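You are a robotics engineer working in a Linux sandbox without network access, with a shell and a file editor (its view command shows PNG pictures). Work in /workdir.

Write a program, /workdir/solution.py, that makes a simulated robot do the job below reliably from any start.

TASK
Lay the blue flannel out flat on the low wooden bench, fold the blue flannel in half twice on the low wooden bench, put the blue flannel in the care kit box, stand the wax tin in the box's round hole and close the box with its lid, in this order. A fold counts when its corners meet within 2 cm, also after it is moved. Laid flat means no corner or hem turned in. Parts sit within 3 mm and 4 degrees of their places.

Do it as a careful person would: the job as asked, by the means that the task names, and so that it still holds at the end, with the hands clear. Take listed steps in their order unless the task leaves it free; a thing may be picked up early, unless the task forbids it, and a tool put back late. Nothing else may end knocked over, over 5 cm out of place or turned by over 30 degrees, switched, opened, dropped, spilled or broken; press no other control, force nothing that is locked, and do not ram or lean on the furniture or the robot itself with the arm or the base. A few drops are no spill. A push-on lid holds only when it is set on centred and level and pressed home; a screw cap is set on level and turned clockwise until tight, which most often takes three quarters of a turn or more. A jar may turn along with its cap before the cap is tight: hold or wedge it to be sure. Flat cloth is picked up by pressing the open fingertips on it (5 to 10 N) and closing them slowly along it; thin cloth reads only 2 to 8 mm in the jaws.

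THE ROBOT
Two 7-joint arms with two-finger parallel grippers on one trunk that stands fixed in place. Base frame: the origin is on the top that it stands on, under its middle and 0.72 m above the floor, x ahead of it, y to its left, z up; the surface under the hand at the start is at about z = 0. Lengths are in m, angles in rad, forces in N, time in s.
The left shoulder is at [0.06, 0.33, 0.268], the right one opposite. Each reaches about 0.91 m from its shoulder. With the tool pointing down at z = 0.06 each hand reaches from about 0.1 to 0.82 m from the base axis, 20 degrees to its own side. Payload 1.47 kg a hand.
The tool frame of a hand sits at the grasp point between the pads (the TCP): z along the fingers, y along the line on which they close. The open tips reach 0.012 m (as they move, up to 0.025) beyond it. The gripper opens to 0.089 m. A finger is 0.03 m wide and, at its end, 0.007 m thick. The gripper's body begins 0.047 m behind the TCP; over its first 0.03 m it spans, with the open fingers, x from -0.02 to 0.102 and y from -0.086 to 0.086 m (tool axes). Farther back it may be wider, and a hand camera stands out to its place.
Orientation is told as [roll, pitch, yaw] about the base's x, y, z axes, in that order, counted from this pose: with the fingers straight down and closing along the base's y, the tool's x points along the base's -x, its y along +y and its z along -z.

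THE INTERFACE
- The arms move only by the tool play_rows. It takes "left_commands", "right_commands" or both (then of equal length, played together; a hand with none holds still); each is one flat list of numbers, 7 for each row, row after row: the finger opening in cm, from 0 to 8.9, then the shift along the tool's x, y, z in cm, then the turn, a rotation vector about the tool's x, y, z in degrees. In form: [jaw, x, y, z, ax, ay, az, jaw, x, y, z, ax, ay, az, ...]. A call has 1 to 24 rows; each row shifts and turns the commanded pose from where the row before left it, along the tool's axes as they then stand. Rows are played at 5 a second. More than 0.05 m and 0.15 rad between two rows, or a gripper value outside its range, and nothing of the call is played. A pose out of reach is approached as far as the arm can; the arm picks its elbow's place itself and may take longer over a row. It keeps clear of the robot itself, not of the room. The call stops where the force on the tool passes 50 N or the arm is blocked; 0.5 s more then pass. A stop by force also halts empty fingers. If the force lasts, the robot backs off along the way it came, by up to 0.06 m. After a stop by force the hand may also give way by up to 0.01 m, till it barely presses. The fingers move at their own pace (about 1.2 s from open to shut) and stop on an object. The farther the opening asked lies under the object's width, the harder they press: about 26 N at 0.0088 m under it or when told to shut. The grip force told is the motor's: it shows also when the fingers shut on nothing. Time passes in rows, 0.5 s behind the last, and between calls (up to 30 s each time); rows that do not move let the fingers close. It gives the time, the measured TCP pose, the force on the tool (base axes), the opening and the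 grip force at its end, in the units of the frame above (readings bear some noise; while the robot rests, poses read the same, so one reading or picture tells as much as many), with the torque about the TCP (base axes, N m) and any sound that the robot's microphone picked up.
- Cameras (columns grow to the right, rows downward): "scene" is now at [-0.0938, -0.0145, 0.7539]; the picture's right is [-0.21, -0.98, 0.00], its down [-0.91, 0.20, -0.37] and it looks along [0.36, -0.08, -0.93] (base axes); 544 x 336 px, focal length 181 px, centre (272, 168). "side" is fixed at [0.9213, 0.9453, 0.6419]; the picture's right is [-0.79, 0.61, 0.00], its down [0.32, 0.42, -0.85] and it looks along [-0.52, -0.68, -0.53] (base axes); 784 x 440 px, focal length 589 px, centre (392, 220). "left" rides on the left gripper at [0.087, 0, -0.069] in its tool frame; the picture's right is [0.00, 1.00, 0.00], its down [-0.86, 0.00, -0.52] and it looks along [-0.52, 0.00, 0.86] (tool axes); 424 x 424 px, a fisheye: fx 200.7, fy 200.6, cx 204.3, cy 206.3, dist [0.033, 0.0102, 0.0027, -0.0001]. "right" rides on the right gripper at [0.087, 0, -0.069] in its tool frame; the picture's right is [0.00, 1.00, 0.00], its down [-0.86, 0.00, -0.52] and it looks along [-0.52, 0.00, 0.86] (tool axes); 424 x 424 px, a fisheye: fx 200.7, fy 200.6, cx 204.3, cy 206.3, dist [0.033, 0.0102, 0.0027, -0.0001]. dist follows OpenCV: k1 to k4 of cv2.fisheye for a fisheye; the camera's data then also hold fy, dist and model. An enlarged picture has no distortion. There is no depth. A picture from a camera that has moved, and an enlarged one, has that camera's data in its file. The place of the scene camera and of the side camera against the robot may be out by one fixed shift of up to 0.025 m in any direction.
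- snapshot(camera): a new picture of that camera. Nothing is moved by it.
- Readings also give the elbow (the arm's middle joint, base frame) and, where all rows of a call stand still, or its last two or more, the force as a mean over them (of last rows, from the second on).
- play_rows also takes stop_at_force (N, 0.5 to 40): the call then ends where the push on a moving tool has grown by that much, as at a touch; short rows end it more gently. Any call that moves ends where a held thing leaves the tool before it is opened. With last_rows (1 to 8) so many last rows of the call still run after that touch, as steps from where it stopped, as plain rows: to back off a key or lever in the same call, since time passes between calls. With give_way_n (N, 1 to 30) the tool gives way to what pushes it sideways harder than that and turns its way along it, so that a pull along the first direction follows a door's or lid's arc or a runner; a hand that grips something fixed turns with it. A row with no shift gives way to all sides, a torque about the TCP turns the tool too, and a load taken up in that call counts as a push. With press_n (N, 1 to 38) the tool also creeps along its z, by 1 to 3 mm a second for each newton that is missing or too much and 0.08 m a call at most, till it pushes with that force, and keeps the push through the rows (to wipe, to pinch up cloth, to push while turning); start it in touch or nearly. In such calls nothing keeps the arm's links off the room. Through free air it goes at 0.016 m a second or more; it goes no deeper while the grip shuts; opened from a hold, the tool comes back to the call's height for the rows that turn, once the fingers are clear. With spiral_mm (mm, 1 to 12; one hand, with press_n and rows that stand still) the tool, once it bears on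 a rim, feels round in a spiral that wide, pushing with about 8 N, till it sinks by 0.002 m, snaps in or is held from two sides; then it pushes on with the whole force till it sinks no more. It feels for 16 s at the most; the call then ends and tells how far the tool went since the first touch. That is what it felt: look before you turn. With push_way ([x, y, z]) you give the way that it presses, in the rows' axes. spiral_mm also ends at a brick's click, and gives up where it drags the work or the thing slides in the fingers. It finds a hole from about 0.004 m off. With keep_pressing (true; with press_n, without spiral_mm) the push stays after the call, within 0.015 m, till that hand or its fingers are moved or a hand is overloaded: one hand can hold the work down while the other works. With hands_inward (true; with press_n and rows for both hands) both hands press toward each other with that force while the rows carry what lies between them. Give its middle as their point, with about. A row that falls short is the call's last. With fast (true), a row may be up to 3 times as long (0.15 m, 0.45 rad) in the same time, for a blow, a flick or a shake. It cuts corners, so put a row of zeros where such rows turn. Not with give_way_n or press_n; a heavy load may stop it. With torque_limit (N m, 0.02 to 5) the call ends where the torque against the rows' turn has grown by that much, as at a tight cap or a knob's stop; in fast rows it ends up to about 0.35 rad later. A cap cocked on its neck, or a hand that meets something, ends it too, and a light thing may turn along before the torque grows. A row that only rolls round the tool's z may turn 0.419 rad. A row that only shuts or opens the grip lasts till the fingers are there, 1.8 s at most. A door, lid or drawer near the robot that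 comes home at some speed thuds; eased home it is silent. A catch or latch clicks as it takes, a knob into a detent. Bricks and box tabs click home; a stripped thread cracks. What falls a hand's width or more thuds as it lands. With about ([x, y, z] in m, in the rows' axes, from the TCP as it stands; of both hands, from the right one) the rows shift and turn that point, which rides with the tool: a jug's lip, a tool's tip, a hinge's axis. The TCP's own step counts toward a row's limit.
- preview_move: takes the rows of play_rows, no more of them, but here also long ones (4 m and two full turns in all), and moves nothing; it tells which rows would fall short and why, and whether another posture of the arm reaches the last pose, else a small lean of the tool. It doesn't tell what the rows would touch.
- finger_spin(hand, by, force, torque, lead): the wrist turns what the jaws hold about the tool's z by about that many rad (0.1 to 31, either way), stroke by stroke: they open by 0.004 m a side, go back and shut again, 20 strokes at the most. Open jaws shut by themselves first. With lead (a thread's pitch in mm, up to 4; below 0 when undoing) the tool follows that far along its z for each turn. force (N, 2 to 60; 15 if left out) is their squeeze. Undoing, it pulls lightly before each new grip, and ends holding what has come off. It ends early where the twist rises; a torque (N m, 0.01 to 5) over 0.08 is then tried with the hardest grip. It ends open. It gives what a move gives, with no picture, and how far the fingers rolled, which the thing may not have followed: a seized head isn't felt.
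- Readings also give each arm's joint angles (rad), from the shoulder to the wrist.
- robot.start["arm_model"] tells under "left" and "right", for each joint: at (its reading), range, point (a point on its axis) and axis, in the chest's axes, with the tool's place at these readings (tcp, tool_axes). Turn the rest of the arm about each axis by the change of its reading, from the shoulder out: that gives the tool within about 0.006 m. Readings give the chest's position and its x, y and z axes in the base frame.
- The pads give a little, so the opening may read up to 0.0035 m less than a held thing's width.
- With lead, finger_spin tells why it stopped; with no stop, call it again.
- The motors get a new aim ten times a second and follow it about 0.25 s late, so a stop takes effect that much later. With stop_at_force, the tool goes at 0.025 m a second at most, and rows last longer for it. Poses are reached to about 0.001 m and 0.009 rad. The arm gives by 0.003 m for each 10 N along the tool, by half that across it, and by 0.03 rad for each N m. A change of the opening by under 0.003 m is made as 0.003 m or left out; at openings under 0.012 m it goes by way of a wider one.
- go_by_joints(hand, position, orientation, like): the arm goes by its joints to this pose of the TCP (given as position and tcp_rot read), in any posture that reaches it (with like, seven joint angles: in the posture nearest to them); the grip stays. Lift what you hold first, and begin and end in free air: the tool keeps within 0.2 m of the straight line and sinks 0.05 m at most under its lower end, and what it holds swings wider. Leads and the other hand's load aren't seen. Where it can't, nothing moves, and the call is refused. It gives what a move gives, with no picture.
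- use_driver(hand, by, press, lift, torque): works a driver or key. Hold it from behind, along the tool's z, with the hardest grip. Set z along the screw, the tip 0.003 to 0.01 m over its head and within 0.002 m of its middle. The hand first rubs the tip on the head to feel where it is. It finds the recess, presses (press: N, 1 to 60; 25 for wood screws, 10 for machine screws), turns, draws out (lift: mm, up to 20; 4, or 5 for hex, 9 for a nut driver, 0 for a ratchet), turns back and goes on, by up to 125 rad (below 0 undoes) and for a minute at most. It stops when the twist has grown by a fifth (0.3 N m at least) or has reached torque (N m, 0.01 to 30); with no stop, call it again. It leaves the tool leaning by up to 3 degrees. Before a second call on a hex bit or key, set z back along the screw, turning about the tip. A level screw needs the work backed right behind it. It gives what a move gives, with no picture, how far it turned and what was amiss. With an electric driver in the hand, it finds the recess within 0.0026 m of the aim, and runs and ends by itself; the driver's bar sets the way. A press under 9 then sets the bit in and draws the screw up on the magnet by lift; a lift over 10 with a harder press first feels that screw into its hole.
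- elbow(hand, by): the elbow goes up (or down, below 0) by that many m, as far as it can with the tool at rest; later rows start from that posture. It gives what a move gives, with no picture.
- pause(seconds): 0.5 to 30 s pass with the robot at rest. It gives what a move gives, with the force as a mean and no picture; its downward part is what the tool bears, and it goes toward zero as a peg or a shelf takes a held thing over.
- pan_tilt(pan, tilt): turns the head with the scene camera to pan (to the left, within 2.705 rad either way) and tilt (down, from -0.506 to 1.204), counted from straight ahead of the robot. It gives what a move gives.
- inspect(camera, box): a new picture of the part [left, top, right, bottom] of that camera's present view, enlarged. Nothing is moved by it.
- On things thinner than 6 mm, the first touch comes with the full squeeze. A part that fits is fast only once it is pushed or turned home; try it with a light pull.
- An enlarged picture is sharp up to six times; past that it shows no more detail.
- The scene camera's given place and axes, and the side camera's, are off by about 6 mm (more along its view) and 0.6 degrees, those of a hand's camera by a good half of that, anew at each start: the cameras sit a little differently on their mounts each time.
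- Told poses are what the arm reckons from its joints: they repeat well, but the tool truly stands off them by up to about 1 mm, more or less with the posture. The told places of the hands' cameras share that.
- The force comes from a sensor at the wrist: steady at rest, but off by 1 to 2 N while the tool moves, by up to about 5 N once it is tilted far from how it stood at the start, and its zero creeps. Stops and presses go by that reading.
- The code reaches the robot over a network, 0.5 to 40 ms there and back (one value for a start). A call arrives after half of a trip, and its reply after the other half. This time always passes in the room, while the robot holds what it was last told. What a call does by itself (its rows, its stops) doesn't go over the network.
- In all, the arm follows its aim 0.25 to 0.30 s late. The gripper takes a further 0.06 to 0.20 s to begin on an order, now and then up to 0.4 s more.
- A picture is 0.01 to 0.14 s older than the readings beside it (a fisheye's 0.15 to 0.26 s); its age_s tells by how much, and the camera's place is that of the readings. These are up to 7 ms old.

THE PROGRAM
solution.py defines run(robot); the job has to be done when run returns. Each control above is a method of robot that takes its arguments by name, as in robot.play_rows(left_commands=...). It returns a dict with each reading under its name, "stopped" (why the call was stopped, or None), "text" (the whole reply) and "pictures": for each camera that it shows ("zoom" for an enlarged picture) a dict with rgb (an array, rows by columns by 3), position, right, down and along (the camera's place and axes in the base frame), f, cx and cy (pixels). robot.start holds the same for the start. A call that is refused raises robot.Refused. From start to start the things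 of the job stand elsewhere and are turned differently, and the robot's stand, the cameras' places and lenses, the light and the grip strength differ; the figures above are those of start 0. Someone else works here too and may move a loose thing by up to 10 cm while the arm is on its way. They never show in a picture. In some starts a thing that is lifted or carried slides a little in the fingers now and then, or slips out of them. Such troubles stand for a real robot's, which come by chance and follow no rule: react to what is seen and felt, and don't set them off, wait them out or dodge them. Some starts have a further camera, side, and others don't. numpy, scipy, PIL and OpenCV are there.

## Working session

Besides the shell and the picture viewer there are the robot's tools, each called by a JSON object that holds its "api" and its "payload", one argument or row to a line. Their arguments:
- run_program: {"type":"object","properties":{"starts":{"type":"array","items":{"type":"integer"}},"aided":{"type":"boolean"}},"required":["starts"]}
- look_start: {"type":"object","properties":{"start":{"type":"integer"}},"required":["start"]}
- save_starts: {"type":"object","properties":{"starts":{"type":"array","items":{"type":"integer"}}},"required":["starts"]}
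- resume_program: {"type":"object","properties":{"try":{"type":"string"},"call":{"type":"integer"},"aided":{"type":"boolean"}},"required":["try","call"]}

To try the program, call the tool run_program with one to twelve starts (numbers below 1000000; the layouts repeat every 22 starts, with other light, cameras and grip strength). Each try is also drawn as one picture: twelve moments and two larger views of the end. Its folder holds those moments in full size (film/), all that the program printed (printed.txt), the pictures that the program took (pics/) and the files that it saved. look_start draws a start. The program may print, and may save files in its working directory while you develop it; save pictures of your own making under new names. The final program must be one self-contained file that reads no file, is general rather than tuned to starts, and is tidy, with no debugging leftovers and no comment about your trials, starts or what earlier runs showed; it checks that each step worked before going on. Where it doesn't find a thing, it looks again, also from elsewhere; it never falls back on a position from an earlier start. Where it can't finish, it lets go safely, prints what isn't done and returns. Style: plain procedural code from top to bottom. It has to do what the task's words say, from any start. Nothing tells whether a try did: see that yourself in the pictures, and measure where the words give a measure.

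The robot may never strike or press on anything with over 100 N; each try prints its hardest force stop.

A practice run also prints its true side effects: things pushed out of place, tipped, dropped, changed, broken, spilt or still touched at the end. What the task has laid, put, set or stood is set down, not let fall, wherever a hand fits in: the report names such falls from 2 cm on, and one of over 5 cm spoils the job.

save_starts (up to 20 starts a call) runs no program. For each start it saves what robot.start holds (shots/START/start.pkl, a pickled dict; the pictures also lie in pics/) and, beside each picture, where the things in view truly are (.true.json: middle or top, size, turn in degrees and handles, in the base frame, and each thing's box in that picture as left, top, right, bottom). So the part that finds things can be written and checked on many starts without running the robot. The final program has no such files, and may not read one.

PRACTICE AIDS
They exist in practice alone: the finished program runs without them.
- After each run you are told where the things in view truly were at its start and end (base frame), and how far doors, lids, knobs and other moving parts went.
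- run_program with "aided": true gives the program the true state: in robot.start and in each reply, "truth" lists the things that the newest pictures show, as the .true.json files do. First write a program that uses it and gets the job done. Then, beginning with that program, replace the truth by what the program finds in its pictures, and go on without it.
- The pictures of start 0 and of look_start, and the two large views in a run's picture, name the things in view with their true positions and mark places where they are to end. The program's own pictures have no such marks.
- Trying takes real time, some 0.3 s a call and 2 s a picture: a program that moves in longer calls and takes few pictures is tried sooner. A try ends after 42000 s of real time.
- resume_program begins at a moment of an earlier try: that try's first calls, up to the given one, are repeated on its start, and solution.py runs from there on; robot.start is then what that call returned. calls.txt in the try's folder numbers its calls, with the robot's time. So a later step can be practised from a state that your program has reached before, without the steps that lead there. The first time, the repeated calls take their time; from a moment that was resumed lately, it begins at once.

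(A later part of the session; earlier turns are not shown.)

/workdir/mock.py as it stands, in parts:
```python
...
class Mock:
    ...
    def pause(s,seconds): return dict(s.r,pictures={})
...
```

```bash
cd /workdir && cat src/rigidact.py && cat st.sh ed.py build.py seq.py tops.py
```

```text
# ---------------------------------------------------------------- handling the tin and the lid

def grasp(grip, least, most):
    """Comes down on a thing, shuts the left hand on it and checks its width."""
    must(move({"left": changed(grip, z=grip[2] + 0.03)}))
    must(move({"left": grip}, step=0.01, stop_at_force=8))
    must(move({"left": changed(grip, jaw=0)}, rest=2))
    note_bite(["left"])
    if not least < width("left") < most:
        raise Trouble("the fingers missed")


def seat(goal):
    """Lowers what the left hand holds to the goal, feeling for the way in if it meets an edge. Returns how far it stays above."""
    must(move({"left": changed(goal, z=goal[2] + 0.014)}, step=0.02, rest=1))
    move({"left": changed(goal, z=goal[2] - 0.004)}, step=0.002, stop_at_force=4)
    STAT.append("touch%.1f" % (1000 * (measured("left")[2] - goal[2])))
    if measured("left")[2] > goal[2] + 0.002:
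        play({"left": [measured("left")] * 3}, press_n=8, spiral_mm=5)
        STAT.append("spiral%.1f" % (1000 * (measured("left")[2] - goal[2])))
    return measured("left")[2] - goal[2]


def release():
    p = changed(measured("left"), jaw=width("left") + 0.022)
    must(move({"left": p}, rest=2))
    must(move({"left": leaned("left", changed(p, z=max(p[2] + 0.05, 0.1), toward=(0, 0)))}, step=0.02))


def height_at(xy, about, yaw, press):
    """Presses on a top with the shut fingertips and tells how high it is."""
    p = leaned("left", pose(xy, about, yaw, 0))
    travel({"left": changed(p, z=about + 0.06)})
    must(move({"left": changed(p, z=about + 0.016)}, step=0.01, jaw_step=0.02, rest=1))
    move({"left": changed(p, z=about - 0.008)}, step=0.002, stop_at_force=3)
    top = measured("left")[2]
    if press:
        play({"left": [measured("left")] * 8}, press_n=press)
        top = min(top, measured("left")[2] + 0.0003 * press)
    STAT.append("top%.1f" % (1000 * top))
    must(move({"left": changed(p, z=about + 0.06, jaw=0.02)}, step=0.02))
    return top


def place_tin():
    """Tells whether the tin stands in the hole; if not, carries it there, low over the bench."""
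    end_yaw = best_turn("left", pose(AT["box"], 0.1, AT["box"][2] + np.pi / 2, 0), 2 * np.pi)[3]
    locate("box", end_yaw)
    hole, outward = placed(AT["box"], HOLE), left_of(heading(AT["box"][2]))
    end_yaw += wrap(angle_of(outward) - end_yaw)
    boxed = point_gaps(AT["tin"][:2], footprint("box")) < 0.03
    yaw = end_yaw if boxed else within_turn("left", AT["tin"][:2], end_yaw + wrap(angle_of(-AT["tin"][:2]) - end_yaw))
    locate("tin", yaw)
    tin, top = AT["tin"][:2].copy(), TIN_TOP
    boxed = point_gaps(tin, footprint("box")) < 0
    if boxed:
        top = height_at(tin, TIN_TOP + FLOOR, end_yaw, 0)
        STAT.append("tin off%.1f" % (1000 * np.linalg.norm(tin - hole[:2])))
        if top < TIN_TOP + FLOOR + 0.0015 and np.linalg.norm(tin - hole[:2]) < 0.012:
            return True
    grip = pose(tin, top - 0.014 - 0.005 * (not boxed), yaw, 0.078)
    must(move({"left": changed(grip, z=0.08)}))
    grasp(grip, 0.046, 0.056)
    ready = pose(hole[:2] + 0.087 * outward, 0.03, end_yaw, 0)
    if boxed:
        path = [changed(grip, z=0.07, jaw=0), changed(ready, z=0.07)]
    else:
        along = heading(AT["box"][2]) * np.clip((tin - ready[:2]) @ heading(AT["box"][2]), -0.19, 0.19)
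        path = [changed(grip, z=0.03, jaw=0), changed(ready, xy=ready[:2] + along)]
    AT["tin"][:2] = (tin + ready[:2]) / 2
    must(move({"left": path + [ready]}, step=0.03, rest=1))
    AT["tin"][:2] = ready[:2]
    TAG[0] = "tin held"
    pic, hand = picture("left"), measured("left")
    held, plain = fit_rings([pic], np.r_[hand[:2], 0, hand[2] + top - grip[2]], lifts=np.arange(-0.008, 0.005, 0.002))
    hole, plainer = fit_rings([pic], np.r_[hole[:2], 0, INSERT], (HOLE_RADIUS,))
    foot = held[3] - TIN_TOP - hand[2]
    STAT.append("held x%.1f z%.1f s%.2f/%.2f" % ((held[:2] - hand[:2]) @ outward * 1000, foot * 1000, plain, plainer))
    if min(plain, plainer) < 0.5 or np.linalg.norm(held[:2] - hand[:2]) > 0.008:
        raise Trouble("the tin has slid in the fingers")
    goal = leaned("left", pose(hole[:2] + hand[:2] - held[:2], FLOOR - foot, hand[3], 0))
    must(move({"left": [changed(p, z=RIM + 0.005 - foot) for p in (ready, goal)]}, step=0.025))
    AT["tin"][:2] = hole[:2]
    seat(goal)
    release()
    return False


def lid_turns():
    """The hand's yaws at the lid and at the box, with the lid's short side along the hand's x."""
    options = []
    for k, m in product(range(-4, 3), range(-4, 3)):
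        path = [pose(AT["lid"], 0.1, AT["lid"][2] + k * np.pi, 0), pose(AT["box"], 0.1, AT["box"][2] + m * np.pi, 0)]
        options.append((10 * min(wrist_room("left", path), 0.9) - abs(path[1][3] - path[0][3]), path[0][3], path[1][3]))
    return max(options)[1:]


def see_lid():
    """Measures the lid from two places, with its height and its tilt. Returns the hand's yaw at the lid."""
    pic = locate("lid", lid_turns()[0])
    TAG[0] = "lid close"
    yaw = lid_turns()[0]
    near = look_from("left", leaned("left", pose(AT["lid"], AT["lid"][3] + 0.11, yaw, OPEN)))
    lid, share = fit_lid([pic, near], AT["lid"], np.eye(6))
    check("lid", lid, share)
    if share < 0.5:
        raise Trouble("the lid is not where it was")
    AT["lid"] = lid
    return lid_turns()[0]


def place_lid():
    """Tells whether the lid sits on the box; if not, sets it on, or else down in front of the box for a new start."""
    if point_gaps(AT["lid"][:2], footprint("box")) > 0.05:
        locate("box", lid_turns()[1])
    yaw, lid = see_lid(), AT["lid"].copy()
    end_yaw, on_bench = lid_turns()[1], lid[3] < LID_TOP + 0.005
    STAT.append("lid z%.1f t%.1f" % (1000 * lid[3], np.degrees(np.hypot(*lid[4:]))))
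    if abs(lid[3] - LID_SEATED) < 0.008 and np.hypot(*lid[4:]) < 0.05:
        spot = lid[:2] + 0.04 * unit(SHOULDER["left"] - lid[:2])
        if height_at(spot, LID_SEATED, angle_of(lid[:2] - spot) - np.pi / 2, 12) < LID_SEATED + 0.0018:
            return True
    grip = leaned("left", pose(placed(lid, [0, 0, 0.005]), max(lid[3], LID_TOP) + 0.005 if not on_bench else LID_TOP + 0.005, yaw, 0.06))
    must(move({"left": changed(grip, z=grip[2] + 0.06)}))
    grasp(grip, 0.012, 0.028)
    toward = heading(AT["box"][2]) * np.sign(heading(AT["box"][2]) @ AT["box"][:2])
    ready = pose(AT["box"][:2] - 0.27 * toward, 0.035, end_yaw, 0)
    goal = leaned("left", pose(AT["box"], LID_SEATED + 0.005, end_yaw, 0))
    if on_bench:
        AT["lid"][:2] = (lid[:2] + ready[:2]) / 2
        must(move({"left": [changed(grip, z=0.035, jaw=0), ready]}, step=0.025, turn=0.08, rest=1))
        AT["lid"][:3] = [*ready[:2], end_yaw]
        TAG[0] = "lid held"
        pic, hand = picture("left"), measured("left")
        held, share = fit_lid([pic], np.r_[hand[:2], hand[3], hand[2] - 0.005, 0, 0], np.vstack([np.r_[heading(hand[3]), 0, 0, 0, 0], np.eye(6)[2:5]]))
        check("lid", held, share)
        off = held[:2] - hand[:2]
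        STAT.append("held x%.1f z%.1f a%.1f s%.2f" % (off @ heading(hand[3]) * 1000, (held[3] - hand[2] + 0.005) * 1000, np.degrees(held[2] - hand[3]), share))
        if share < 0.75 or held[3] < hand[2] - 0.009 or np.linalg.norm(off) > 0.005:
            raise Trouble("the lid has slid in the fingers")
        goal = changed(goal, xy=goal[:2] - off, yaw=end_yaw - held[2] + hand[3])
        must(move({"left": [changed(ready, z=0.09), changed(goal, z=0.09)]}, step=0.03))
        if seat(goal) < 0.0035:
            AT["lid"] = np.r_[AT["box"][:3], LID_SEATED, 0, 0]
            release()
            return False
    must(move({"left": [changed(measured("left"), z=0.095), changed(ready, z=0.095), ready]}, step=0.025))
    AT["lid"] = np.r_[ready[:2], end_yaw, LID_TOP, 0, 0]
    free_hands()
    return False


def persist(step, what):
    """Repeats a step till it finds its work done."""
    for _ in range(V["tries"]):
        try:
            if step():
                return
        except Trouble as trouble:
            note_trouble(trouble)
            free_hands()
    raise Trouble(what)
#!/bin/bash
# usage: st.sh NNN [width]
for d in $(ls -d runs/$1_start* | sort -t t -k3 -n); do echo "== ${d#*_}"; sed -n '/STAT/,$p' $d/log.txt | grep -v '^ *$' | grep -v STAT | sed 's/sNone/s-/; s/!! the flannel would not lie as it should/LIMIT/; s/drag0 / /g; s/pair//g' | cut -c1-${2:-230}; done
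def sub(path, old, new, count=1):
    path='/workdir/src/'+path+'.py'; s=open(path).read()
    assert old in s, (path, old[:60])
    open(path,'w').write(s.replace(old,new,count))
def cut(path, start, end, new):
    path='/workdir/src/'+path+'.py'; s=open(path).read(); a=s.index(start); b=s.index(end,a) if end else len(s)
    open(path,'w').write(s[:a]+new+s[b:])
import sys,pickle,ast
main=sys.argv[1]; starts=[int(a) for a in sys.argv[2:]]
import os
parts=['head','devlog','vis','clothvis','motion','rigid','plan','find','clothact','rigidact',main]
s='\n'.join(open(f'/workdir/src/{p}.py').read() for p in parts)
s=s.replace('XORDER',str([pickle.load(open(f'/workdir/shots/{i}/start.pkl','rb'))['left_position'] for i in starts]))
s=s.replace('XVAR',os.environ.get('VAR','{}'))
ast.parse(s); open('/workdir/solution.py','w').write(s)
"""seq.py rundir t0 t1 tagregex cols height : montage of pictures in a time window"""
exec(open('/workdir/dev.py').read())
import re
ims=[]
for spec in sys.argv[4:]:
    d,t0,t1=spec.split(':'); d='runs/'+d.replace('_','_start')
    for e in events(d):
        if float(t0)<=e['clock']<=float(t1) and re.fullmatch(sys.argv[1],e['tag']):
            im=cv2.imread(e['file']); H=int(sys.argv[3])
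            if e['camera']=='side' and im.shape[1]>im.shape[0]*1.4: c=(im.shape[1]-int(im.shape[0]*1.4))//2; im=im[:,c:im.shape[1]-c]
            im=cv2.resize(im,(int(im.shape[1]*H/im.shape[0]),H),interpolation=cv2.INTER_AREA); ims.append(label(im,'%s %.0f %s'%(d[14:],e['clock'],e['tag'])))
n=int(sys.argv[2]); rows=[np.hstack(ims[k:k+n]) for k in range(0,len(ims),n)]; W=max(r.shape[1] for r in rows)
cv2.imwrite('/tmp/a.png',np.vstack([np.pad(r,((0,0),(0,W-r.shape[1]),(0,0))) for r in rows])); print(len(ims))
"""tops.py cols size spec... : top views of the flannel with true corners"""
exec(open('/workdir/dev.py').read())
ims=[]
for spec in sys.argv[3:]:
    d,t0,t1=spec.split(':'); d='runs/'+d.replace('_','_start'); ev=events(d)
    for k,e in enumerate(ev):
        if float(t0)<=e['clock']<=float(t1) and e['tag']=='zoom':
            t=etruth(e,'blue flannel'); oc=np.array(t['own_corners']); pic=evpic(e); half=.225 if t['lies_open']>.6 else .18 if t['lies_open']>.33 else .13; c=np.array(t['centre'][:2])
            im=top_view(pic,c,half,.002)[0]; im=disp(255*(im/np.percentile(im,99.5)).clip(0,1))
            for j,p in enumerate(oc): q=dpx(c,half,p); cv2.circle(im,q,3,(0,0,255),-1); cv2.putText(im,'%d:%d'%(j,p[2]*1000),(min(q[0]+4,len(im)-50),q[1]),0,.6,(0,255,255),2)
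            S=int(sys.argv[2]); ims.append(label(cv2.resize(im,(S,S),interpolation=cv2.INTER_AREA),'%s %.0f'%(d[14:],e['clock'])))
montage(ims,int(sys.argv[1]),'/tmp/a.png',1)
```

```bash
cd /workdir; ./st.sh 029 | head -120
```

```text
== start0
 26s s- a0.29 [ 60 109] o0.28 z56: (l2* r3)drag32 l3.2 r2.9 span275 
 91s s- a0.85 [226 257 286 291] o0.83 z27: hem233 
 112s s- a0.92 [248 277 287 295] o0.91 z15: hem276 
 132s s- a0.96 [256 290 295 295] o0.95 z18: hem262 
 155s s- a0.99 [285 288 294 297] o0.98 z10: hem287 
 176s s0 a1.01 [290 291 293 296] o1.00 z8: way-63 turn-22 tip0.35 l2.9/r2.9 l2.9/r2.9 
 214s s1 a0.52 [ 7 16] o0.51 z11: way4 turn-22 tip0.55 tq0.08/-0.10 tq-0.05/0.08 sym123,-120,-126,112 l11.2/r9.6 l11.2 r9.9 l11.2/r9.9 LIMIT
== start1
 31s s- a0.30 [102 116] o0.29 z60: (l2* r3)drag32 l2.9 r2.9 span264 
 102s s- a0.90 [234 247 283 286] o0.89 z10: hem263 
 122s s- a0.90 [229 253 283 291] o0.89 z10: hem262 
 142s s- a0.91 [235 253 282 295] o0.90 z12: hem265 
 162s s- a0.91 [234 253 283 295] o0.90 z12: hem265 
 185s s- a0.90 [236 248 282 288] o0.89 z9: hem265 
 205s s- a0.91 [228 254 281 294] o0.89 z6: (lx r0*)drag10 r2.9 (l1 rx*) l2.9 span280 LIMIT
== start2
 31s s- a0.28 [ 89 100] o0.28 z64: (l2 r3*)drag8 r2.8 l2.1 span238 
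 101s s- a0.70 [191 234 256 260] o0.68 z45: (l1* r0) l2.8 r1.8 (l1* r0) r2.8 span220 
 188s s- a0.83 [226 251 283 288] o0.81 z35: (l2* rx)drag36 l2.8 !! no second corner can be taken LIMIT
== start3
 29s s- a0.30 [ 97 108] o0.29 z58: (l2* r3)drag83 l3.2 (lx* r3) r2.9 span220 
 110s s- a0.61 [195 218 218 238] o0.58 z42: (l0* r3) l0.0 
 142s s- a0.61 [194 212 219 239] o0.59 z40: (l0* r3) l2.4 r3.6 span220 
 206s s- a0.53 [154 161 248 259] o0.51 z46: shake l2.9 
 235s s- a0.35 [71 84] o0.34 z37: (l0 r1*) r2.9 l2.9 span280 LIMIT
== start4
 27s s- a0.30 [101 109] o0.30 z57: (l2* r3)drag54 l2.9 (l2* r3) r2.9 span275 
 106s s- a0.98 [284 286 286 295] o0.97 z11: hem283 !! stopped in row 2 (left hand): the arm was blocked (arm near the robot's body);  
 149s s- a0.99 [282 290 291 293] o0.98 z8: hem284 
 169s s- a0.99 [289 290 293 297] o0.99 z10: hem287 
 189s s0 a0.99 [287 294 295 296] o0.99 z7: way-55 turn-22 tip0.35 l2.9/r2.9 l2.9/r2.9 
 224s s1 a0.52 [ 4 15] o0.52 z14: way-3 turn-38 tip0.55 tq-0.15/0.09 tq-0.05/-0.04 sym124,-119,-125,121 l9.9/r9.3 l9.9 r5.5 l9.3/r3.5 LIMIT
== start5
 27s s- a0.28 [ 76 111] o0.28 z54: (l2* r3)drag33 l2.9 r2.9 span264 
 100s s- a0.97 [274 286 288 291] o0.97 z15: hem273 
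 119s s- a0.96 [279 284 284 291] o0.95 z15: hem294 
 141s s- a0.97 [265 289 291 294] o0.96 z15: hem276 
 161s s- a0.93 [265 267 291 293] o0.92 z20: hem261 
 182s s- a0.96 [256 283 290 294] o0.96 z15: hem285 
 200s s- a0.97 [259 281 290 295] o0.97 z15: (lx* r3) l6.4 refused !! the right hand was stopped on its way: the right hand fell short LIMIT
== start6
 29s s- a0.35 [ 89 111] o0.35 z52: (l2* rx)drag190 l3.5 (lx* r3) r2.7 span264 
 112s s- a0.91 [244 288 289 294] o0.90 z24: hem245 
 132s s0 a1.00 [291 292 293 295] o0.99 z8: hem292 
 151s s0 a1.00 [288 292 297 297] o0.99 z6: way-51 turn0 tip0.35 l2.7/r2.7 l2.7/r2.7 
 186s s1 a0.52 [7 8] o0.51 z10: way-6 turn-45 tip0.55 tq-0.10/0.05 tq-0.02/-0.01 sym122,-122,-125,118 l10.7/r6.5 l9.5 l2.7/r4.7 
 226s s- a0.31 [81] o0.30 z30: (l3* r0)drag101 l3.2 (lx* r0) r6.7 span238 LIMIT
== start7
 30s s- a0.28 [ 73 106] o0.28 z55: (l2* r3)drag30 l3.3 r5.9 span258 
 99s s- a0.77 [217 254 265 288] o0.76 z29: (l1* r0) l2.6 r2.3 span275 
 161s s- a0.92 [235 277 284 288] o0.89 z20: hem269 
 182s s- a0.91 [234 271 280 291] o0.89 z15: (l2* r3) l2.6 r2.6 span275 
 251s s- a0.91 [229 254 282 294] o0.90 z17: hem258 LIMIT
== start8
 31s s- a0.33 [ 95 110] o0.33 z54: (l2* rx)drag180 l2.7 (lx* r3) r3.2 span275 
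 114s s- a0.93 [247 271 276 290] o0.91 z16: hem263 !! the left hand fell short 
 152s s- a0.96 [255 277 284 293] o0.95 z15: hem285 
 174s s- a0.98 [258 280 295 298] o0.96 z21: hem263 !! the left hand fell short 
 209s s- a0.98 [256 275 290 296] o0.97 z15: (l1* r0) l2.7 r2.7 span270 LIMIT
== start9
 26s s- a0.30 [ 95 109] o0.30 z62: (l2* r3) l0.0 
 62s s- a0.28 [ 93 108] o0.30 z57: (l2* r3) l8.7 r2.3 slip !! the left hand fell short !! the left hand was stopped on its way: stopped (right hand): the held thing left the tool; 
== start10
 27s s- a0.32 [ 96 108] o0.32 z53: (l2 r3*) r2.7 l2.0 span264 
 109s s- a0.85 [215 265 272 292] o0.83 z26: (l1* r0) l2.4 r2.7 span270 
 169s s- a0.90 [235 244 279 285] o0.88 z8: hem257 
 188s s- a0.89 [226 256 279 281] o0.89 z11: hem260 
 207s s- a0.89 [230 249 281 290] o0.89 z8: hem262 
 225s s- a0.86 [231 249 280 282] o0.88 z8: hem262 
 244s s- a0.74 [221 248 286 291] o0.77 z6: (l2* r3) l2.7 r2.7 span270 LIMIT
== start11
 32s s- a0.30 [ 78 107] o0.30 z55: (l2* r3)drag21 l2.5 r2.5 span264 
 96s s- a0.98 [280 286 289 292] o0.97 z10: hem280 
 116s s0 a1.00 [289 294 296 296] o1.00 z9: hem297 
 134s s- a1.00 [289 293 295 295] o1.00 z9: hem294 
 152s s- a1.00 [287 294 294 295] o0.99 z9: hem293 
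 170s s- a1.00 [287 294 294 296] o1.00 z9: hem293 
 189s s- a1.00 [288 291 294 295] o0.99 z9: (l1* rx)drag256 l7.3 (lx* r0) r2.5 span270 LIMIT
```

```bash
cd /workdir && ./st.sh 028 200 | head -120; grep -n "def stretch_hem" -A32 src_028/clothact.py; grep -n "def with_grip" -A8 src_028/clothact.py;  grep -n "def corner_grip" -A8 src_028/clothact.py
```

```text
== start0
 28s s- a0.29 [ 60 109] o0.28 z56: (l2* rx)drag169 l3.8 (l2* r3) r2.9 span270 
 112s s- a0.92 [255 285 286 293] o0.91 z23: hem255 
 135s s0 a1.00 [284 289 289 296] o0.99 z13: tip0.00 l2.9/r2.9 l2.9/r2.9 
 173s s1 a0.53 [ 5 28] o0.51 z15: tip0.55 l3.2/r3.8 l3.2/r3.8 
 217s s- a0.31 [61] o0.30 z24: shake l8.3 
 251s s- a0.19 [96] o0.19 z35: (lx rx*)drag233 r7.0 (l2 rx*) l6.1 slip (lx* rx) r3.2 span285 
 389s s- a0.40 [16 57] o0.39 z29: shake l2.6 LIMIT @414
 l50.9 touch8.1 spiral4.7 top37.2 tin off4.6 @472
 lid z10.5 t0.7 l24.0 held x0.2 z-0.3 a0.2 s1.00 touch2.0 spiral-3.8 lid z48.3 t0.0 top48.4 @537
== start1
 31s s- a0.30 [102 116] o0.29 z60: (l2* r3)drag81 l2.6 (l2* r3) r2.9 span270 
 108s s- a0.99 [281 286 289 292] o0.98 z10: hem282 
 128s s0 a1.01 [289 291 293 294] o0.98 z10: tip0.35 l2.9/r2.9 l2.9/r2.9 
 170s s1 a0.53 [7 8] o0.52 z12: tip0.44 !! stopped in row 2 (right hand): the held thing left the tool;  
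 221s s- a0.43 [ 7 13] o0.42 z38: shake l2.6 
 250s s- a0.33 [70 82] o0.33 z31: (lx* rx)drag112 l3.5 (lx* r3) r0.0 (lx* rx) r5.8 span220 
 355s s- a0.33 [35 72] o0.32 z31: shake l4.5 
 381s s- a0.38 [88 96] o0.37 z29: (l0* rx)drag42 l3.5 (lx* rx) r2.9 span238 LIMIT @455
 l51.8 touch8.8 spiral1.1 top36.6 tin off5.7 l51.5 touch10.2 spiral1.5 top36.5 tin off5.4 l49.9 touch10.8 spiral5.4 top43.3 tin off2.7 l49.9 touch8.2 spiral0.3 top36.4 tin off6.2 l49.9 touch11.5 spira
 lid z11.4 t0.5 l24.0 held x0.0 z-0.0 a0.0 s0.00 !! the lid has slid in the fingers lid z13.4 t0.7 l24.0 held x0.0 z-0.0 a0.0 s0.00 !! the lid has slid in the fingers lid z13.3 t0.7 l24.0 held x0.0 z-
== start2
 30s s- a0.28 [ 89 100] o0.28 z64: (lx r3*)drag365 r5.9 (l1 rx*) l2.8 span285 
 128s s- a0.40 [117 126 208 224] o0.39 z38: shake l2.4 
 156s s- a0.41 [ 73 108] o0.40 z37: (l1* rx)drag84 l9.5 (lx* r2) r2.8 span264 
 233s s- a0.69 [131 250 257 286] o0.68 z35: (lx* r3) l3.5 r2.1 span275 
 290s s- a0.73 [182 246 268 287] o0.72 z32: (lx r3*) r3.8 l2.4 span285 
 359s s- a0.69 [130 248 279 285] o0.67 z21: (l1* r2) l2.8 r7.3 span270 LIMIT @420
 refused !! the left hand was stopped on its way: the left hand fell short refused !! the left hand was stopped on its way: the left hand fell short refused !! the left hand was stopped on its way: th
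 lid z11.9 t0.5 l24.1 held x1.8 z-2.5 a-0.1 s0.94 touch5.6 spiral-4.7 lid z49.0 t0.5 top47.4 @521
== start3
 29s s- a0.30 [ 97 108] o0.29 z58: (l2* r3)drag82 l0.0 
 60s s- a0.32 [ 90 100] o0.31 z55: (l2* r3)drag72 l1.6 
 88s s- a0.34 [93 96] o0.34 z45: (l2* rx)drag230 l4.8 (lx* r3) r11.5 span285 
 168s s- a0.77 [126 245 283 284] o0.73 z31: (lx r0*)drag96 r2.4 !! no second corner can be taken 
 236s s- a0.83 [129 280 283 287] o0.80 z32: (lx r3*) r2.9 l7.2 span285 
 312s s- a0.81 [119 269 280 287] o0.78 z31: (lx r0*)drag56 r2.4 !! no second corner can be taken 
 376s s- a0.87 [177 274 283 289] o0.84 z24: (lx r3*)drag5 r6.5 (lx rx*) l2.9 span270 LIMIT @453
 refused !! the left hand was stopped on its way: the left hand fell short refused !! the left hand was stopped on its way: the left hand fell short refused !! the left hand was stopped on its way: th
 lid z12.2 t0.1 l24.0 held x0.4 z0.4 a0.1 s1.00 touch0.5 lid z49.6 t0.2 top47.4 @534
== start4
 28s s- a0.30 [101 109] o0.30 z57: (l2* r3)drag69 l2.3 (l2* r3) r2.9 span275 
 106s s- a0.96 [266 283 286 294] o0.96 z16: hem270 
 126s s- a1.00 [286 294 296 297] o0.99 z14: hem287 
 146s s0 a1.01 [294 294 295 297] o1.00 z6: tip0.35 l2.9/r2.9 l2.9/r2.9 
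 186s s1 a0.52 [8 8] o0.52 z10: tip0.44 !! stopped in row 1 (left hand): the held thing left the tool;  
 234s s- a0.43 [7 8] o0.43 z38: shake l5.5 
 265s s- a0.41 [43 49] o0.40 z30: (lx* rx)drag134 l3.2 (lx* rx) r2.9 span238 
 345s s- a0.69 [ 95 214 226 285] o0.66 z42: (l0* r3) l2.9 r3.2 span275 LIMIT @407
 refused !! the left hand was stopped on its way: the left hand fell short refused !! the left hand was stopped on its way: the left hand fell short refused !! the left hand was stopped on its way: th
 lid z11.2 t0.9 l24.1 held x1.3 z0.9 a0.1 s1.00 touch-0.3 lid z49.0 t0.4 top47.4 @486
== start5
 29s s- a0.28 [ 76 111] o0.28 z54: (l2* r3)drag80 l2.6 (lx* r3) r3.2 span270 
 116s s- a0.97 [272 283 285 288] o0.95 z16: hem274 
 138s s- a0.99 [282 287 294 296] o0.98 z15: hem283 
 160s s0 a0.99 [290 290 296 297] o0.99 z9: tip0.35 l2.9/r2.9 l2.9/r2.9 !! the left hand fell short 
 225s s1 a0.52 [ 6 13] o0.52 z12: way)[0] for sign in (1, -1))
                                     ~~~~~^~~~~~~~~~~
TypeError: unsupported operand type(s) for *: 'int' and 'NoneType'
 @225
 refused !! the left hand was stopped on its way: the left hand fell short !! the left hand fell short refused !! the left hand was stopped on its way: the left hand fell short !! the left hand fell s
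 lid z11.5 t0.8 l24.0 held x-0.8 z0.1 a0.0 s1.00 touch0.2 lid z48.7 t0.8 top47.6 @375
== start6
 30s s- a0.35 [ 89 111] o0.35 z52: (l2* rx)drag188 l3.2 (lx* r3) r2.7 span280 
 119s s- a0.88 [235 288 289 292] o0.88 z22: hem234 
 138s s- a0.99 [289 290 290 292] o0.97 z10: hem291 
 157s s- a0.98 [284 290 293 295] o0.98 z9: (l1* r0) l2.7 r2.7 span275 
 223s s- a0.97 [282 284 292 293] o0.95 z14: hem278 
 243s s- a0.99 [287 290 292 297] o0.98 z10: hem283 
 263s s0 a0.99 [287 287 297 297] o0.98 z7: tip0.00 !! stopped in row 3 (left hand): the force on the tool changed by as much as was asked;  
 300s s0 a0.98 [287 287 297 297] o0.98 z7: tip0.00 l2.7/r2.7 l2.7/r2.7 
 335s s1 a0.51 [ 9 10] o0.51 z14: tip0.44 l4.5/r4.5 l4.5/r4.5 !! the flannel is nowhere to be seen LIMIT @428
 l0.0 !! the fingers missed l52.0 !! stopped in row 14 (left hand): the held thing left the tool;  l50.5 touch9.6 spiral0.2 top36.2 tin off3.5 @520
 lid z11.5 t0.6 l24.0 held x0.7 z1.4 a0.4 s0.94 touch0.7 lid z48.7 t0.6 top47.3 @568
== start7
 28s s- a0.28 [ 73 106] o0.28 z55: (l2* r3)drag88 l3.3 (lx* r3) r6.3 span275 
 113s s- a0.89 [226 284 286 291] o0.88 z22: hem229 
 138s s- a0.99 [284 287 288 294] o0.98 z14: hem287 
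 158s s- a0.99 [283 284 285 294] o0.97 z14: (l2* rx)drag39 l2.3 !! no second corner can be taken 
 222s s- a0.96 [246 273 289 295] o0.94 z27: hem246 
 243s s0 a1.00 [285 287 290 293] o0.99 z14: tip0.35 l2.6/r2.6 l2.6/r2.6 
 280s s1 a0.52 [12 21] o0.51 z15: tip0.55 l10.9/r4.3 l11.2/r4.3 
 313s s- a0.30 [65] o0.29 z26: shake l3.3 
 342s s- a0.31 [21 69] o0.30 z39: (l0* rx)drag145 l2.6 (lx* rx) r7.3 span285 LIMIT @419
 l51.5 touch9.3 spiral1.3 top36.5 tin off2.4 @469
 lid z11.0 t0.2 l24.1 held x1.3 z0.1 a0.1 s1.00 touch-0.4 lid z48.7 t0.6 top47.8 @517
== start8
 31s s- a0.33 [ 95 110] o0.33 z54: (l2* r0)drag66 l8.8 (lx* rx) r2.7 span285 
 112s s- a0.45 [126 158 217 233] o0.45 z39: shake l2.4 
 147s s- a0.46 [ 92 117] o0.45 z39: (lx r3*)drag183 r2.7 !! no second corner can be taken 
 225s s- a0.45 [ 97 123 189 193] o0.45 z36: shake l5.2 
 254s s- a0.41 [ 93 117] o0.39 z40: (l3* r0)drag36 l2.7 (l3* r0) r2.7 span264 
 336s s- a0.93 [235 263 282 294] o0.92 z24: hem265 
 354s s- a0.99 [258 266 289 294] o0.97 z11: hem279 
 371s s- a0.98 [260 263 285 295] o0.96 z10: (l2* rx)drag19 l2.7 !! no second corner can be taken LIMIT @435
 l50.8 !! stopped in row 12 (left hand): the held thing left the tool;  l52.0 touch9.6 spiral-0.4 top42.5 tin off4.4 l51.6 touch8.3 spiral-1.7 top43.3 tin off6.9 l50.0 touch13.8 spiral7.8 top43.3 tin 
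 lid z11.5 t0.7 l24.0 held x-1.9 z-3.4 a-0.0 s1.00 touch8.6 spiral-2.6 lid z49.7 t1.1 top47.2 @688
== start9
 30s s- a0.30 [ 95 109] o0.30 z62: (l2* r3)drag68 l0.0 
 59s s- a0.29 [ 95 108] o0.30 z57: (l2* r3)drag73 l2.3 (l2* rx) r7.5 slip !! stopped in row 9 (left hand): the held thing left the tool;  
 171s s- a0.21 [106] o0.19 z52: shake l2.9 
 204s s- a0.26 [114] o0.25 z35: (lx r1*)drag183 r8.7 !! no second corner can be taken 
 275s s- a0.27 [109] o0.26 z34: shake l4.9 
 301s s- a0.25 [43 73] o0.26 z41: (lx r0*)drag164 r7.2 !! no second corner can be taken 
 373s s- a0.26 [40 80] o0.27 z37: shake l3.2 
 398s s- a0.38 [83 83] o0.38 z39: (lx r3*)drag155 r3.2 !! no second corner can be taken LIMIT @466
 l51.9 touch10.0 spiral0.0 top37.2 tin off2.2 @518
 lid z12.3 t0.2 l24.1 held x-0.2 z1.1 a-0.2 s1.00 touch0.0 lid z51.0 t0.3 top48.1 @563
== start10
 29s s- a0.33 [ 96 108] o0.32 z53: (l0 r3*)drag137 r2.7 (l0 rx*) l2.7 span270 
 120s s- a0.99 [282 289 291 291] o0.98 z11: hem281 
 143s s- a1.00 [288 293 293 296] o1.00 z10: hem285 
 165s s0 a1.01 [291 298 298 298] o1.00 z7: tip0.35 l2.7/r2.7 l2.7/r2.7 
 207s s1 a0.52 [4 4] o0.52 z12: tip0.55 !! stopped in row 1 (right hand): the held thing left the tool;  
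 258s s- a0.43 [4 8] o0.43 z34: shake l2.4 
 286s s- a0.45 [53 88] o0.45 z33: (lx rx*)drag77 r3.2 (lx rx*) l2.7 span238 
 365s s- a0.74 [150 174 232 261] o0.73 z28: (l2* r1) l2.7 r2.4 span280 LIMIT @422
 l51.6 touch8.6 spiral0.5 top36.3 tin off2.2 @474
 lid z11.8 t0.4 l24.0 held x0.0 z-0.0 a0.0 s0.00 !! the lid has slid in the fingers lid z12.2 t0.5 l24.0 held x0.0 z-0.0 a0.0 s0.00 !! the lid has slid in the fingers lid z12.2 t0.6 l24.0 held x0.0 z-
== start11
268:def stretch_hem(view):
269-    """Strokes the corners of the shortest hem outward under the shut fingertips."""
270-    corners = corners_of(view)
271-    lengths = side_lengths(corners)
272-    pairs = [max(((k, (k + 1) % 4), ((k + 1) % 4, k)), key=lambda p: pair_room(corners[p[0]], corners[p[1]])) for k in range(4)]
273-    for k in np.argsort(lengths):
274-        paths = {}
275-        for hand, (end, far) in zip(HANDS, (pairs[k], pairs[k][::-1])):
276-            diagonal = unit(corners[end] - corners.mean(0))
277-            out = unit(diagonal + V["hemward"] * unit(corners[end] - corners[far]))
278-            start = corners[end] - 0.016 * diagonal
279-            strokes = [leaned(hand, pose(start + s * out, 0.007, angle_of(out) + np.pi / 2, 0)) for s in np.arange(0, 0.028 + 0.6 * (SIDE - lengths[k]), 0.002)]
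280-            free = np.cumprod([finger_room(p) > 0.002 and reach_room(hand, p[:2]) > -0.06 for p in strokes]).sum()
281-            paths[hand] = [strokes[0], strokes[free - 1]] if free else None
282-        paths = all(paths.values()) and best_turns(paths)
283-        if paths:
284-            STAT.append("hem%.0f" % (1000 * lengths[k]))
285-            travel({hand: leaned(hand, changed(path[0], z=0.08)) for hand, path in paths.items()})
286-            come_down({hand: path[0] for hand, path in paths.items()})
287-            play({hand: [path[0]] * 3 + list(np.linspace(path[0], path[1], 7)) for hand, path in paths.items()}, press_n=V["stroke n"])
288-            must(move({hand: [changed(measured(hand), z=0.04), leaned(hand, changed(measured(hand), z=0.1, jaw=0.04))] for hand in HANDS}))
289-            return
290-
291-
292-# ---------------------------------------------------------------- folding the flannel
293-
294-def tipped(p, way, angle):
295-    """The pose with the wrist tipped along way about the fingertips."""
296-    return pose_of(p[:3], Rot.from_rotvec(np.r_[left_of(way) * angle, 0]).as_matrix() @ tool_axes(p), p[3], p[6])
297-
298-
299-def leave_crease(hands, way, ahead, rise):
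300-    """Opens the fingers backward and draws the hands away forward, so that the crease lies down."""
85:def with_grip(corner, bite=0.0):
86-    """The corner with a grip across its hem, one finger just off the cloth."""
87-    hem = corner["hems"][corner["side"]]
88-    inward = left_of(hem) * (1 - 2 * corner["side"])
89-    return dict(corner, grip=pose(corner["point"] + 0.013 * hem + (V["inset"] + bite / 2) * inward, 0.007, angle_of(hem), 0.04 + bite))
90-
91-
92-def dragged(hand, corner, anchor):
93-    """The hand's pose when it has dragged a gripped corner away from the anchor."""
```

```bash
cd /workdir && cat src_028/e7.py | head -14; python3 tops.py 6 300 029_0:85:180 029_1:95:210 029_5:95:205 029_8:105:215; cat src/l3.py
```

```text
ORDER = XORDER

def run(robot):
    ROBOT.update(robot.start, robot=robot)
    k = int(np.argmin(np.linalg.norm(np.array(ORDER) - robot.start["left_position"], axis=1)))
    early = k % 2
    V.update({"inset": (0.012, 0.016)[k // 2 % 2], "hemward": (0, 1)[k // 4 % 2], "stroke n": (4, 2.5)[k // 3 % 2], "side": (1, -1)[k // 6 % 2], "inside": (0.03, 0.034)[k // 2 % 2], "limit": 400, "tries": 5})
    t1, t2 = (0.0, 0.35, 0.35)[k % 3], 0.55
    V["land1"] = ((0.242, 0.155, t1 * (k % 3 == 2)), (0.117, 0.111, t1 * (1 if k % 3 == 2 else 0.3)), (0.025, 0.02, t1), (0, 0.009, t1))
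    V["land2"] = ((0.235, 0.151, t2 * early), (0.11, 0.107, t2 * (1 if early else 0.3)), (0.025, 0.023, t2), (0, 0.012, t2))
    V.update(XVAR)
    log(k, V); print("k", k)
    for part in (survey, pack_flannel, lambda: persist(place_tin, "tin"), lambda: persist(place_lid, "lid")):

def free_hands():
    for hand in HANDS:
        if JAW[hand] == 0 and holds(hand):
            move({hand: changed(measured(hand), z=0.008)}, step=0.02, stop_at_force=6)
    let_go(HANDS, 0.05)

def run(robot):
    ROBOT.update(robot.start, robot=robot)
    JAW.update({h: width(h) for h in HANDS})
    MOUNT.update(left=np.array([0.0007, 0, -0.0018, 0.0017, 0.0031, -0.0021]), right=np.array([-0.0024, -0.002, -0.0096, -0.0003, 0.004, -0.002]))
    AT.update(box=np.array([0.686, 0.254, np.pi / 4, RIM, 0, 0]), lid=np.array([0.208, -0.213, np.pi / 4, LID_TOP, 0, 0]), tin=np.array([0.12, -0.018, 0, TIN_TOP, 0, 0]), flannel=np.array([0.429, 0.087]))
    V.update({"f1press": 7, "f2press": 7, "bias1": 0.0057, "bias2": 0.0025, "crease in": 0.004, "hem in": 0.001, "open2": 0.045, "lean2": 0.22, "inside": 0.035, "lean3": 0.07, "end": 0.045, "press3": 8})
    SIDECAM["side"] = {k: np.array(v) for k, v in {'position': [1.352, 0.3699, 0.5947], 'right': [-0.126, 0.992, 0.0], 'down': [0.4617, 0.0586, -0.8851], 'along': [-0.8781, -0.1115, -0.4654], 'f': 604.4, 'cx': 392.0, 'cy': 220.0}.items()}
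    if type(robot).__name__ == "Mock": SIDECAM.clear()
    if type(robot).__name__ == "Mock": robot.cloth = rectangle(AT["flannel"], 0.72, (0.295, 0.295)); robot.box[:2] = AT["box"][:2]
    try:
        first = np.array([-0.3315, 0.9434]); way = np.array([-0.9414, -0.3374]); AT["flannel"] = np.array([0.39, 0.08])
        V.update({"inside": 0.042, "mode": "scoop", "shift": 0.0, "hang3": 0.14, "end": 0.055, "iron": 0.01, "pat in": 0.012, "pat yaw": 0, "before": True, "pats": ((0, -0.05), (1, -0.05)),
                  "lay": ((0.19, 0.17, 0), (0.125, 0.135, 0), (0.03, 0.03, 0), (0, 0.015, 0))})
        V.update(XVAR)
        if type(robot).__name__ == "Mock": robot.cloth = rectangle(AT["flannel"], 0.33, (0.148, 0.148))
        view = see_closely(0.25, "fold2")
        if V["before"]:
            flatten(view, (way, first), 0.0)
            view = see_closely(0.25, "flattened"); cloth_stat("flattened")
        ways = into_box(view, way, first)
        view = see_closely(0.27, "boxed"); cloth_stat("boxed")
        flatten(view, ways, FLOOR)
        view = see_closely(0.27, "done"); cloth_stat("done")
    except Trouble as e:
        STAT.append(str(e)[:100]); log(traceback.format_exc())
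        free_hands()
    print(*STAT, "real", round(time.time() - T0))
```

View /tmp/a.png

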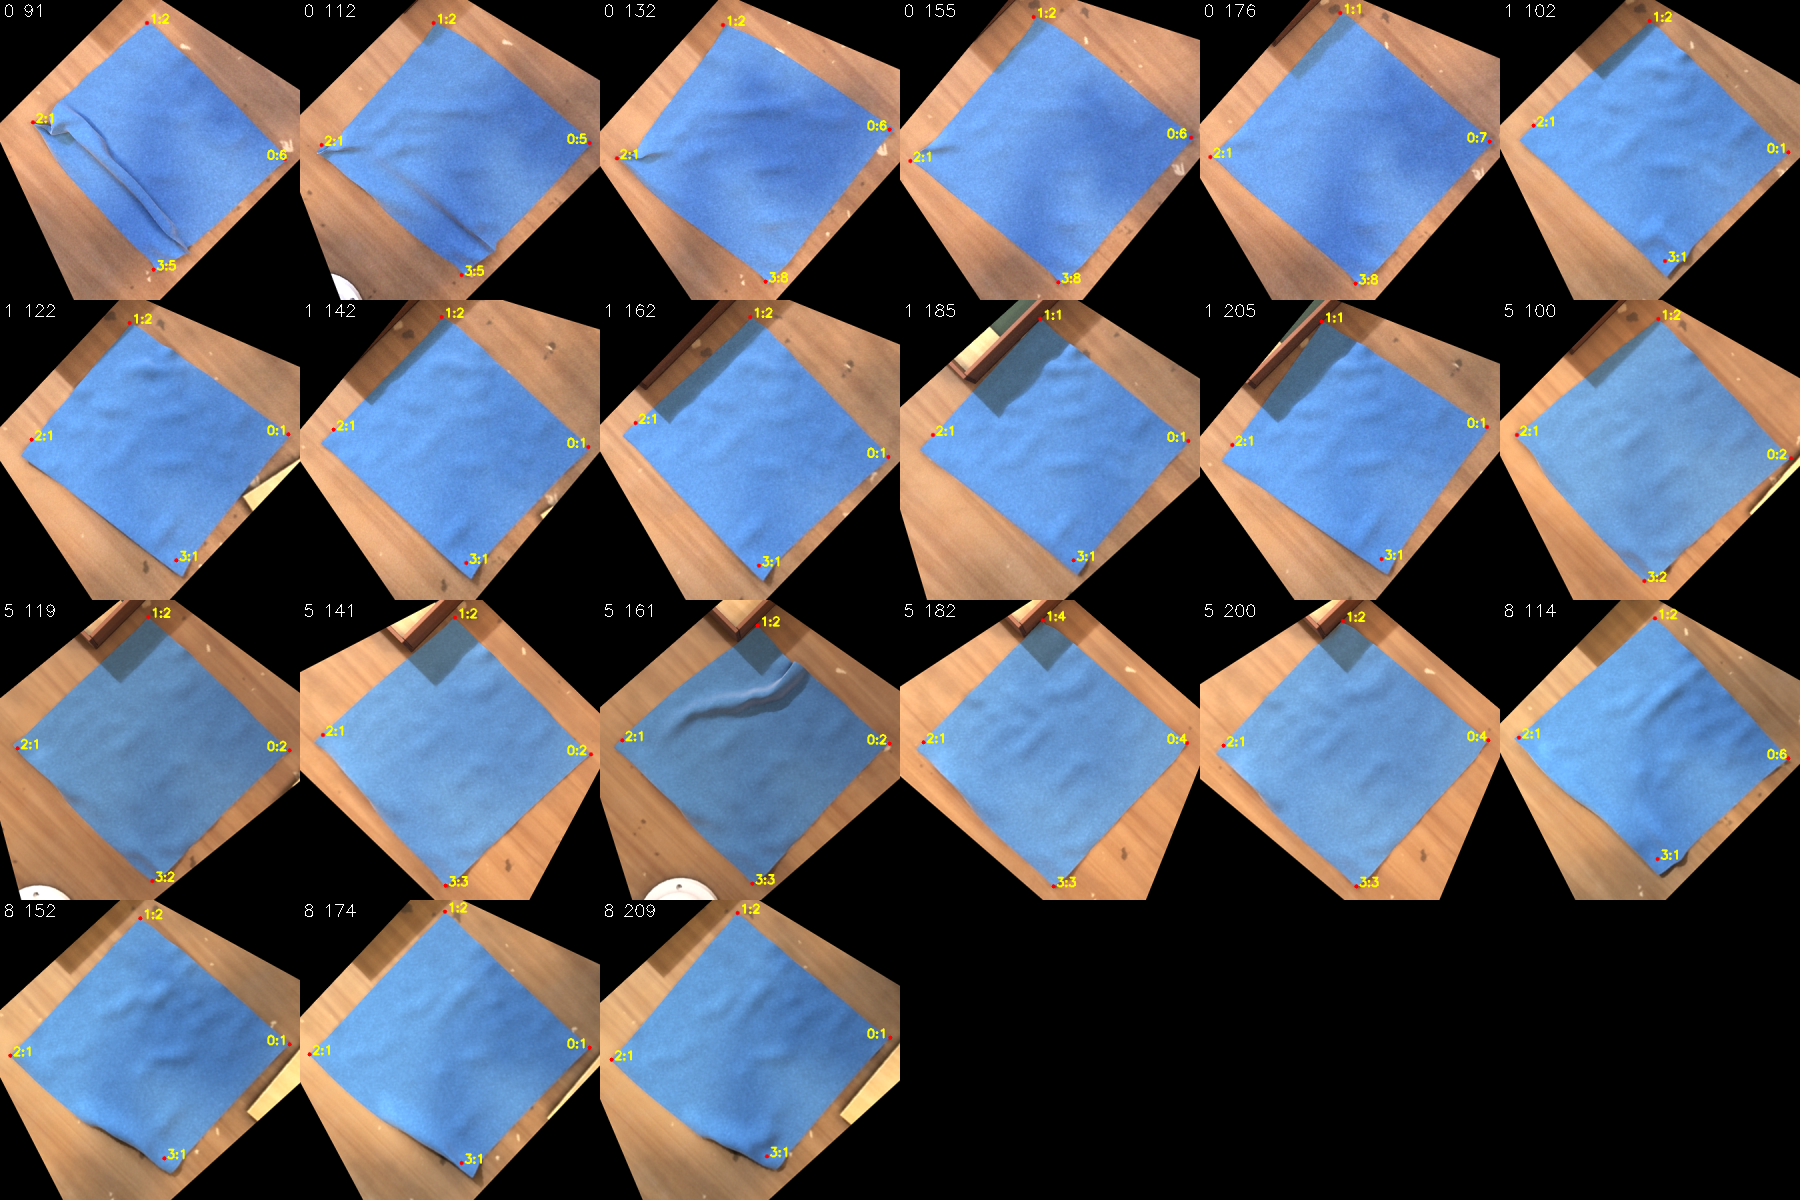

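```bash
cd /workdir && cat > solution.py <<'E'
import time
def run(robot):
    t = time.time()
    robot.pause(seconds=8)
    print(time.strftime("%H:%M:%S", time.gmtime(t)), time.strftime("%H:%M:%S", time.gmtime()))
E
for s in 0 4 6; do grep -n "inspect" runs/029_start$s/calls.txt | awk 'NR>4' | cut -c1-110 | tail -8; echo; done; head -3 runs/029_start0/calls.txt
```

```text
114:114 176.2 s inspect
122:122 196.4 s inspect
124:124 200.4 s inspect
126:126 204.8 s inspect
133:133 214.5 s inspect
152:152 242.1 s inspect
154:154 245.5 s inspect
156:156 249.0 s inspect

132:132 188.9 s inspect
140:140 207.6 s inspect
142:142 211.6 s inspect
144:144 215.3 s inspect
151:151 224.1 s inspect
170:170 250.2 s inspect
172:172 254.0 s inspect
174:174 257.4 s inspect

158:158 227.8 s inspect
162:162 230.4 s inspect
166:166 233.2 s inspect
170:170 235.6 s inspect
181:181 262.2 s inspect
185:185 266.1 s inspect
190:190 273.0 s inspect
200:200 288.0 s inspect

1 2.7 s go_by_joints
2 4.5 s go_by_joints
3 5.3 s play_rows
```

{"api": "resume_program", "payload": {
  "try": "029_start0",
  "call": 1,
  "aided": true
}}

```text
start 0: the program ran to its end; ended at 11 s after 1 calls; force stops 0; side effects: none; picture: runs/030_start0/film.png
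truly, at the start (base frame, m): blue flannel middle [0.418, 0.038, 0.019], its own corners [[0.378, -0.034, 0.003], [0.475, 0.015, 0.002], [0.465, 0.14, 0.003], [0.331, 0.003, 0.003]], 28% lying open; low wooden bench top [0.297, 0.099, 0.0], turned 45.0 degrees; care kit box inside top [0.711, 0.159, 0.005], turned 45.0 degrees; red wax tin middle [0.146, -0.088, 0.016], turned 47.0 degrees; maple box lid middle [0.263, -0.256, 0.018], turned 51.0 degrees; care kit box middle [0.686, 0.184, 0.022], turned 45.0 degrees
truly, at the end (base frame, m): blue flannel middle [0.418, 0.038, 0.019], its own corners [[0.378, -0.034, 0.003], [0.475, 0.015, 0.002], [0.465, 0.14, 0.003], [0.331, 0.003, 0.003]], 28% lying open; low wooden bench top [0.297, 0.099, 0.0], turned 45.0 degrees; care kit box inside top [0.711, 0.159, 0.005], turned 45.0 degrees; red wax tin middle [0.146, -0.088, 0.016], turned 47.0 degrees; maple box lid middle [0.263, -0.256, 0.018], turned 51.0 degrees; care kit box middle [0.686, 0.184, 0.022], turned 45.0 degrees
09:52:18 09:52:40
```

{"api": "resume_program", "payload": {
  "try": "029_start4",
  "call": 1,
  "aided": true
}}

```text
start 4: the program ran to its end; ended at 11 s after 1 calls; force stops 0; side effects: none; picture: runs/031_start4/film.png
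truly, at the start (base frame, m): blue flannel middle [0.422, 0.048, 0.018], its own corners [[0.391, -0.03, 0.001], [0.489, 0.018, 0.002], [0.463, 0.152, 0.001], [0.304, 0.021, 0.003]], 30% lying open; low wooden bench top [0.297, 0.17, 0.0], turned 45.0 degrees; care kit box inside top [0.711, 0.23, 0.005], turned 45.0 degrees; red wax tin middle [0.112, -0.02, 0.016], turned 52.0 degrees; maple box lid middle [0.215, -0.185, 0.018], turned 138.0 degrees
truly, at the end (base frame, m): blue flannel middle [0.422, 0.048, 0.018], its own corners [[0.391, -0.03, 0.001], [0.489, 0.018, 0.002], [0.463, 0.152, 0.001], [0.304, 0.021, 0.003]], 30% lying open; low wooden bench top [0.297, 0.17, 0.0], turned 45.0 degrees; care kit box inside top [0.711, 0.23, 0.005], turned 45.0 degrees; red wax tin middle [0.112, -0.02, 0.016], turned 52.0 degrees; maple box lid middle [0.215, -0.185, 0.018], turned 138.0 degrees; care kit box middle [0.686, 0.254, 0.022], turned 45.0 degrees
09:53:42 09:54:08
```

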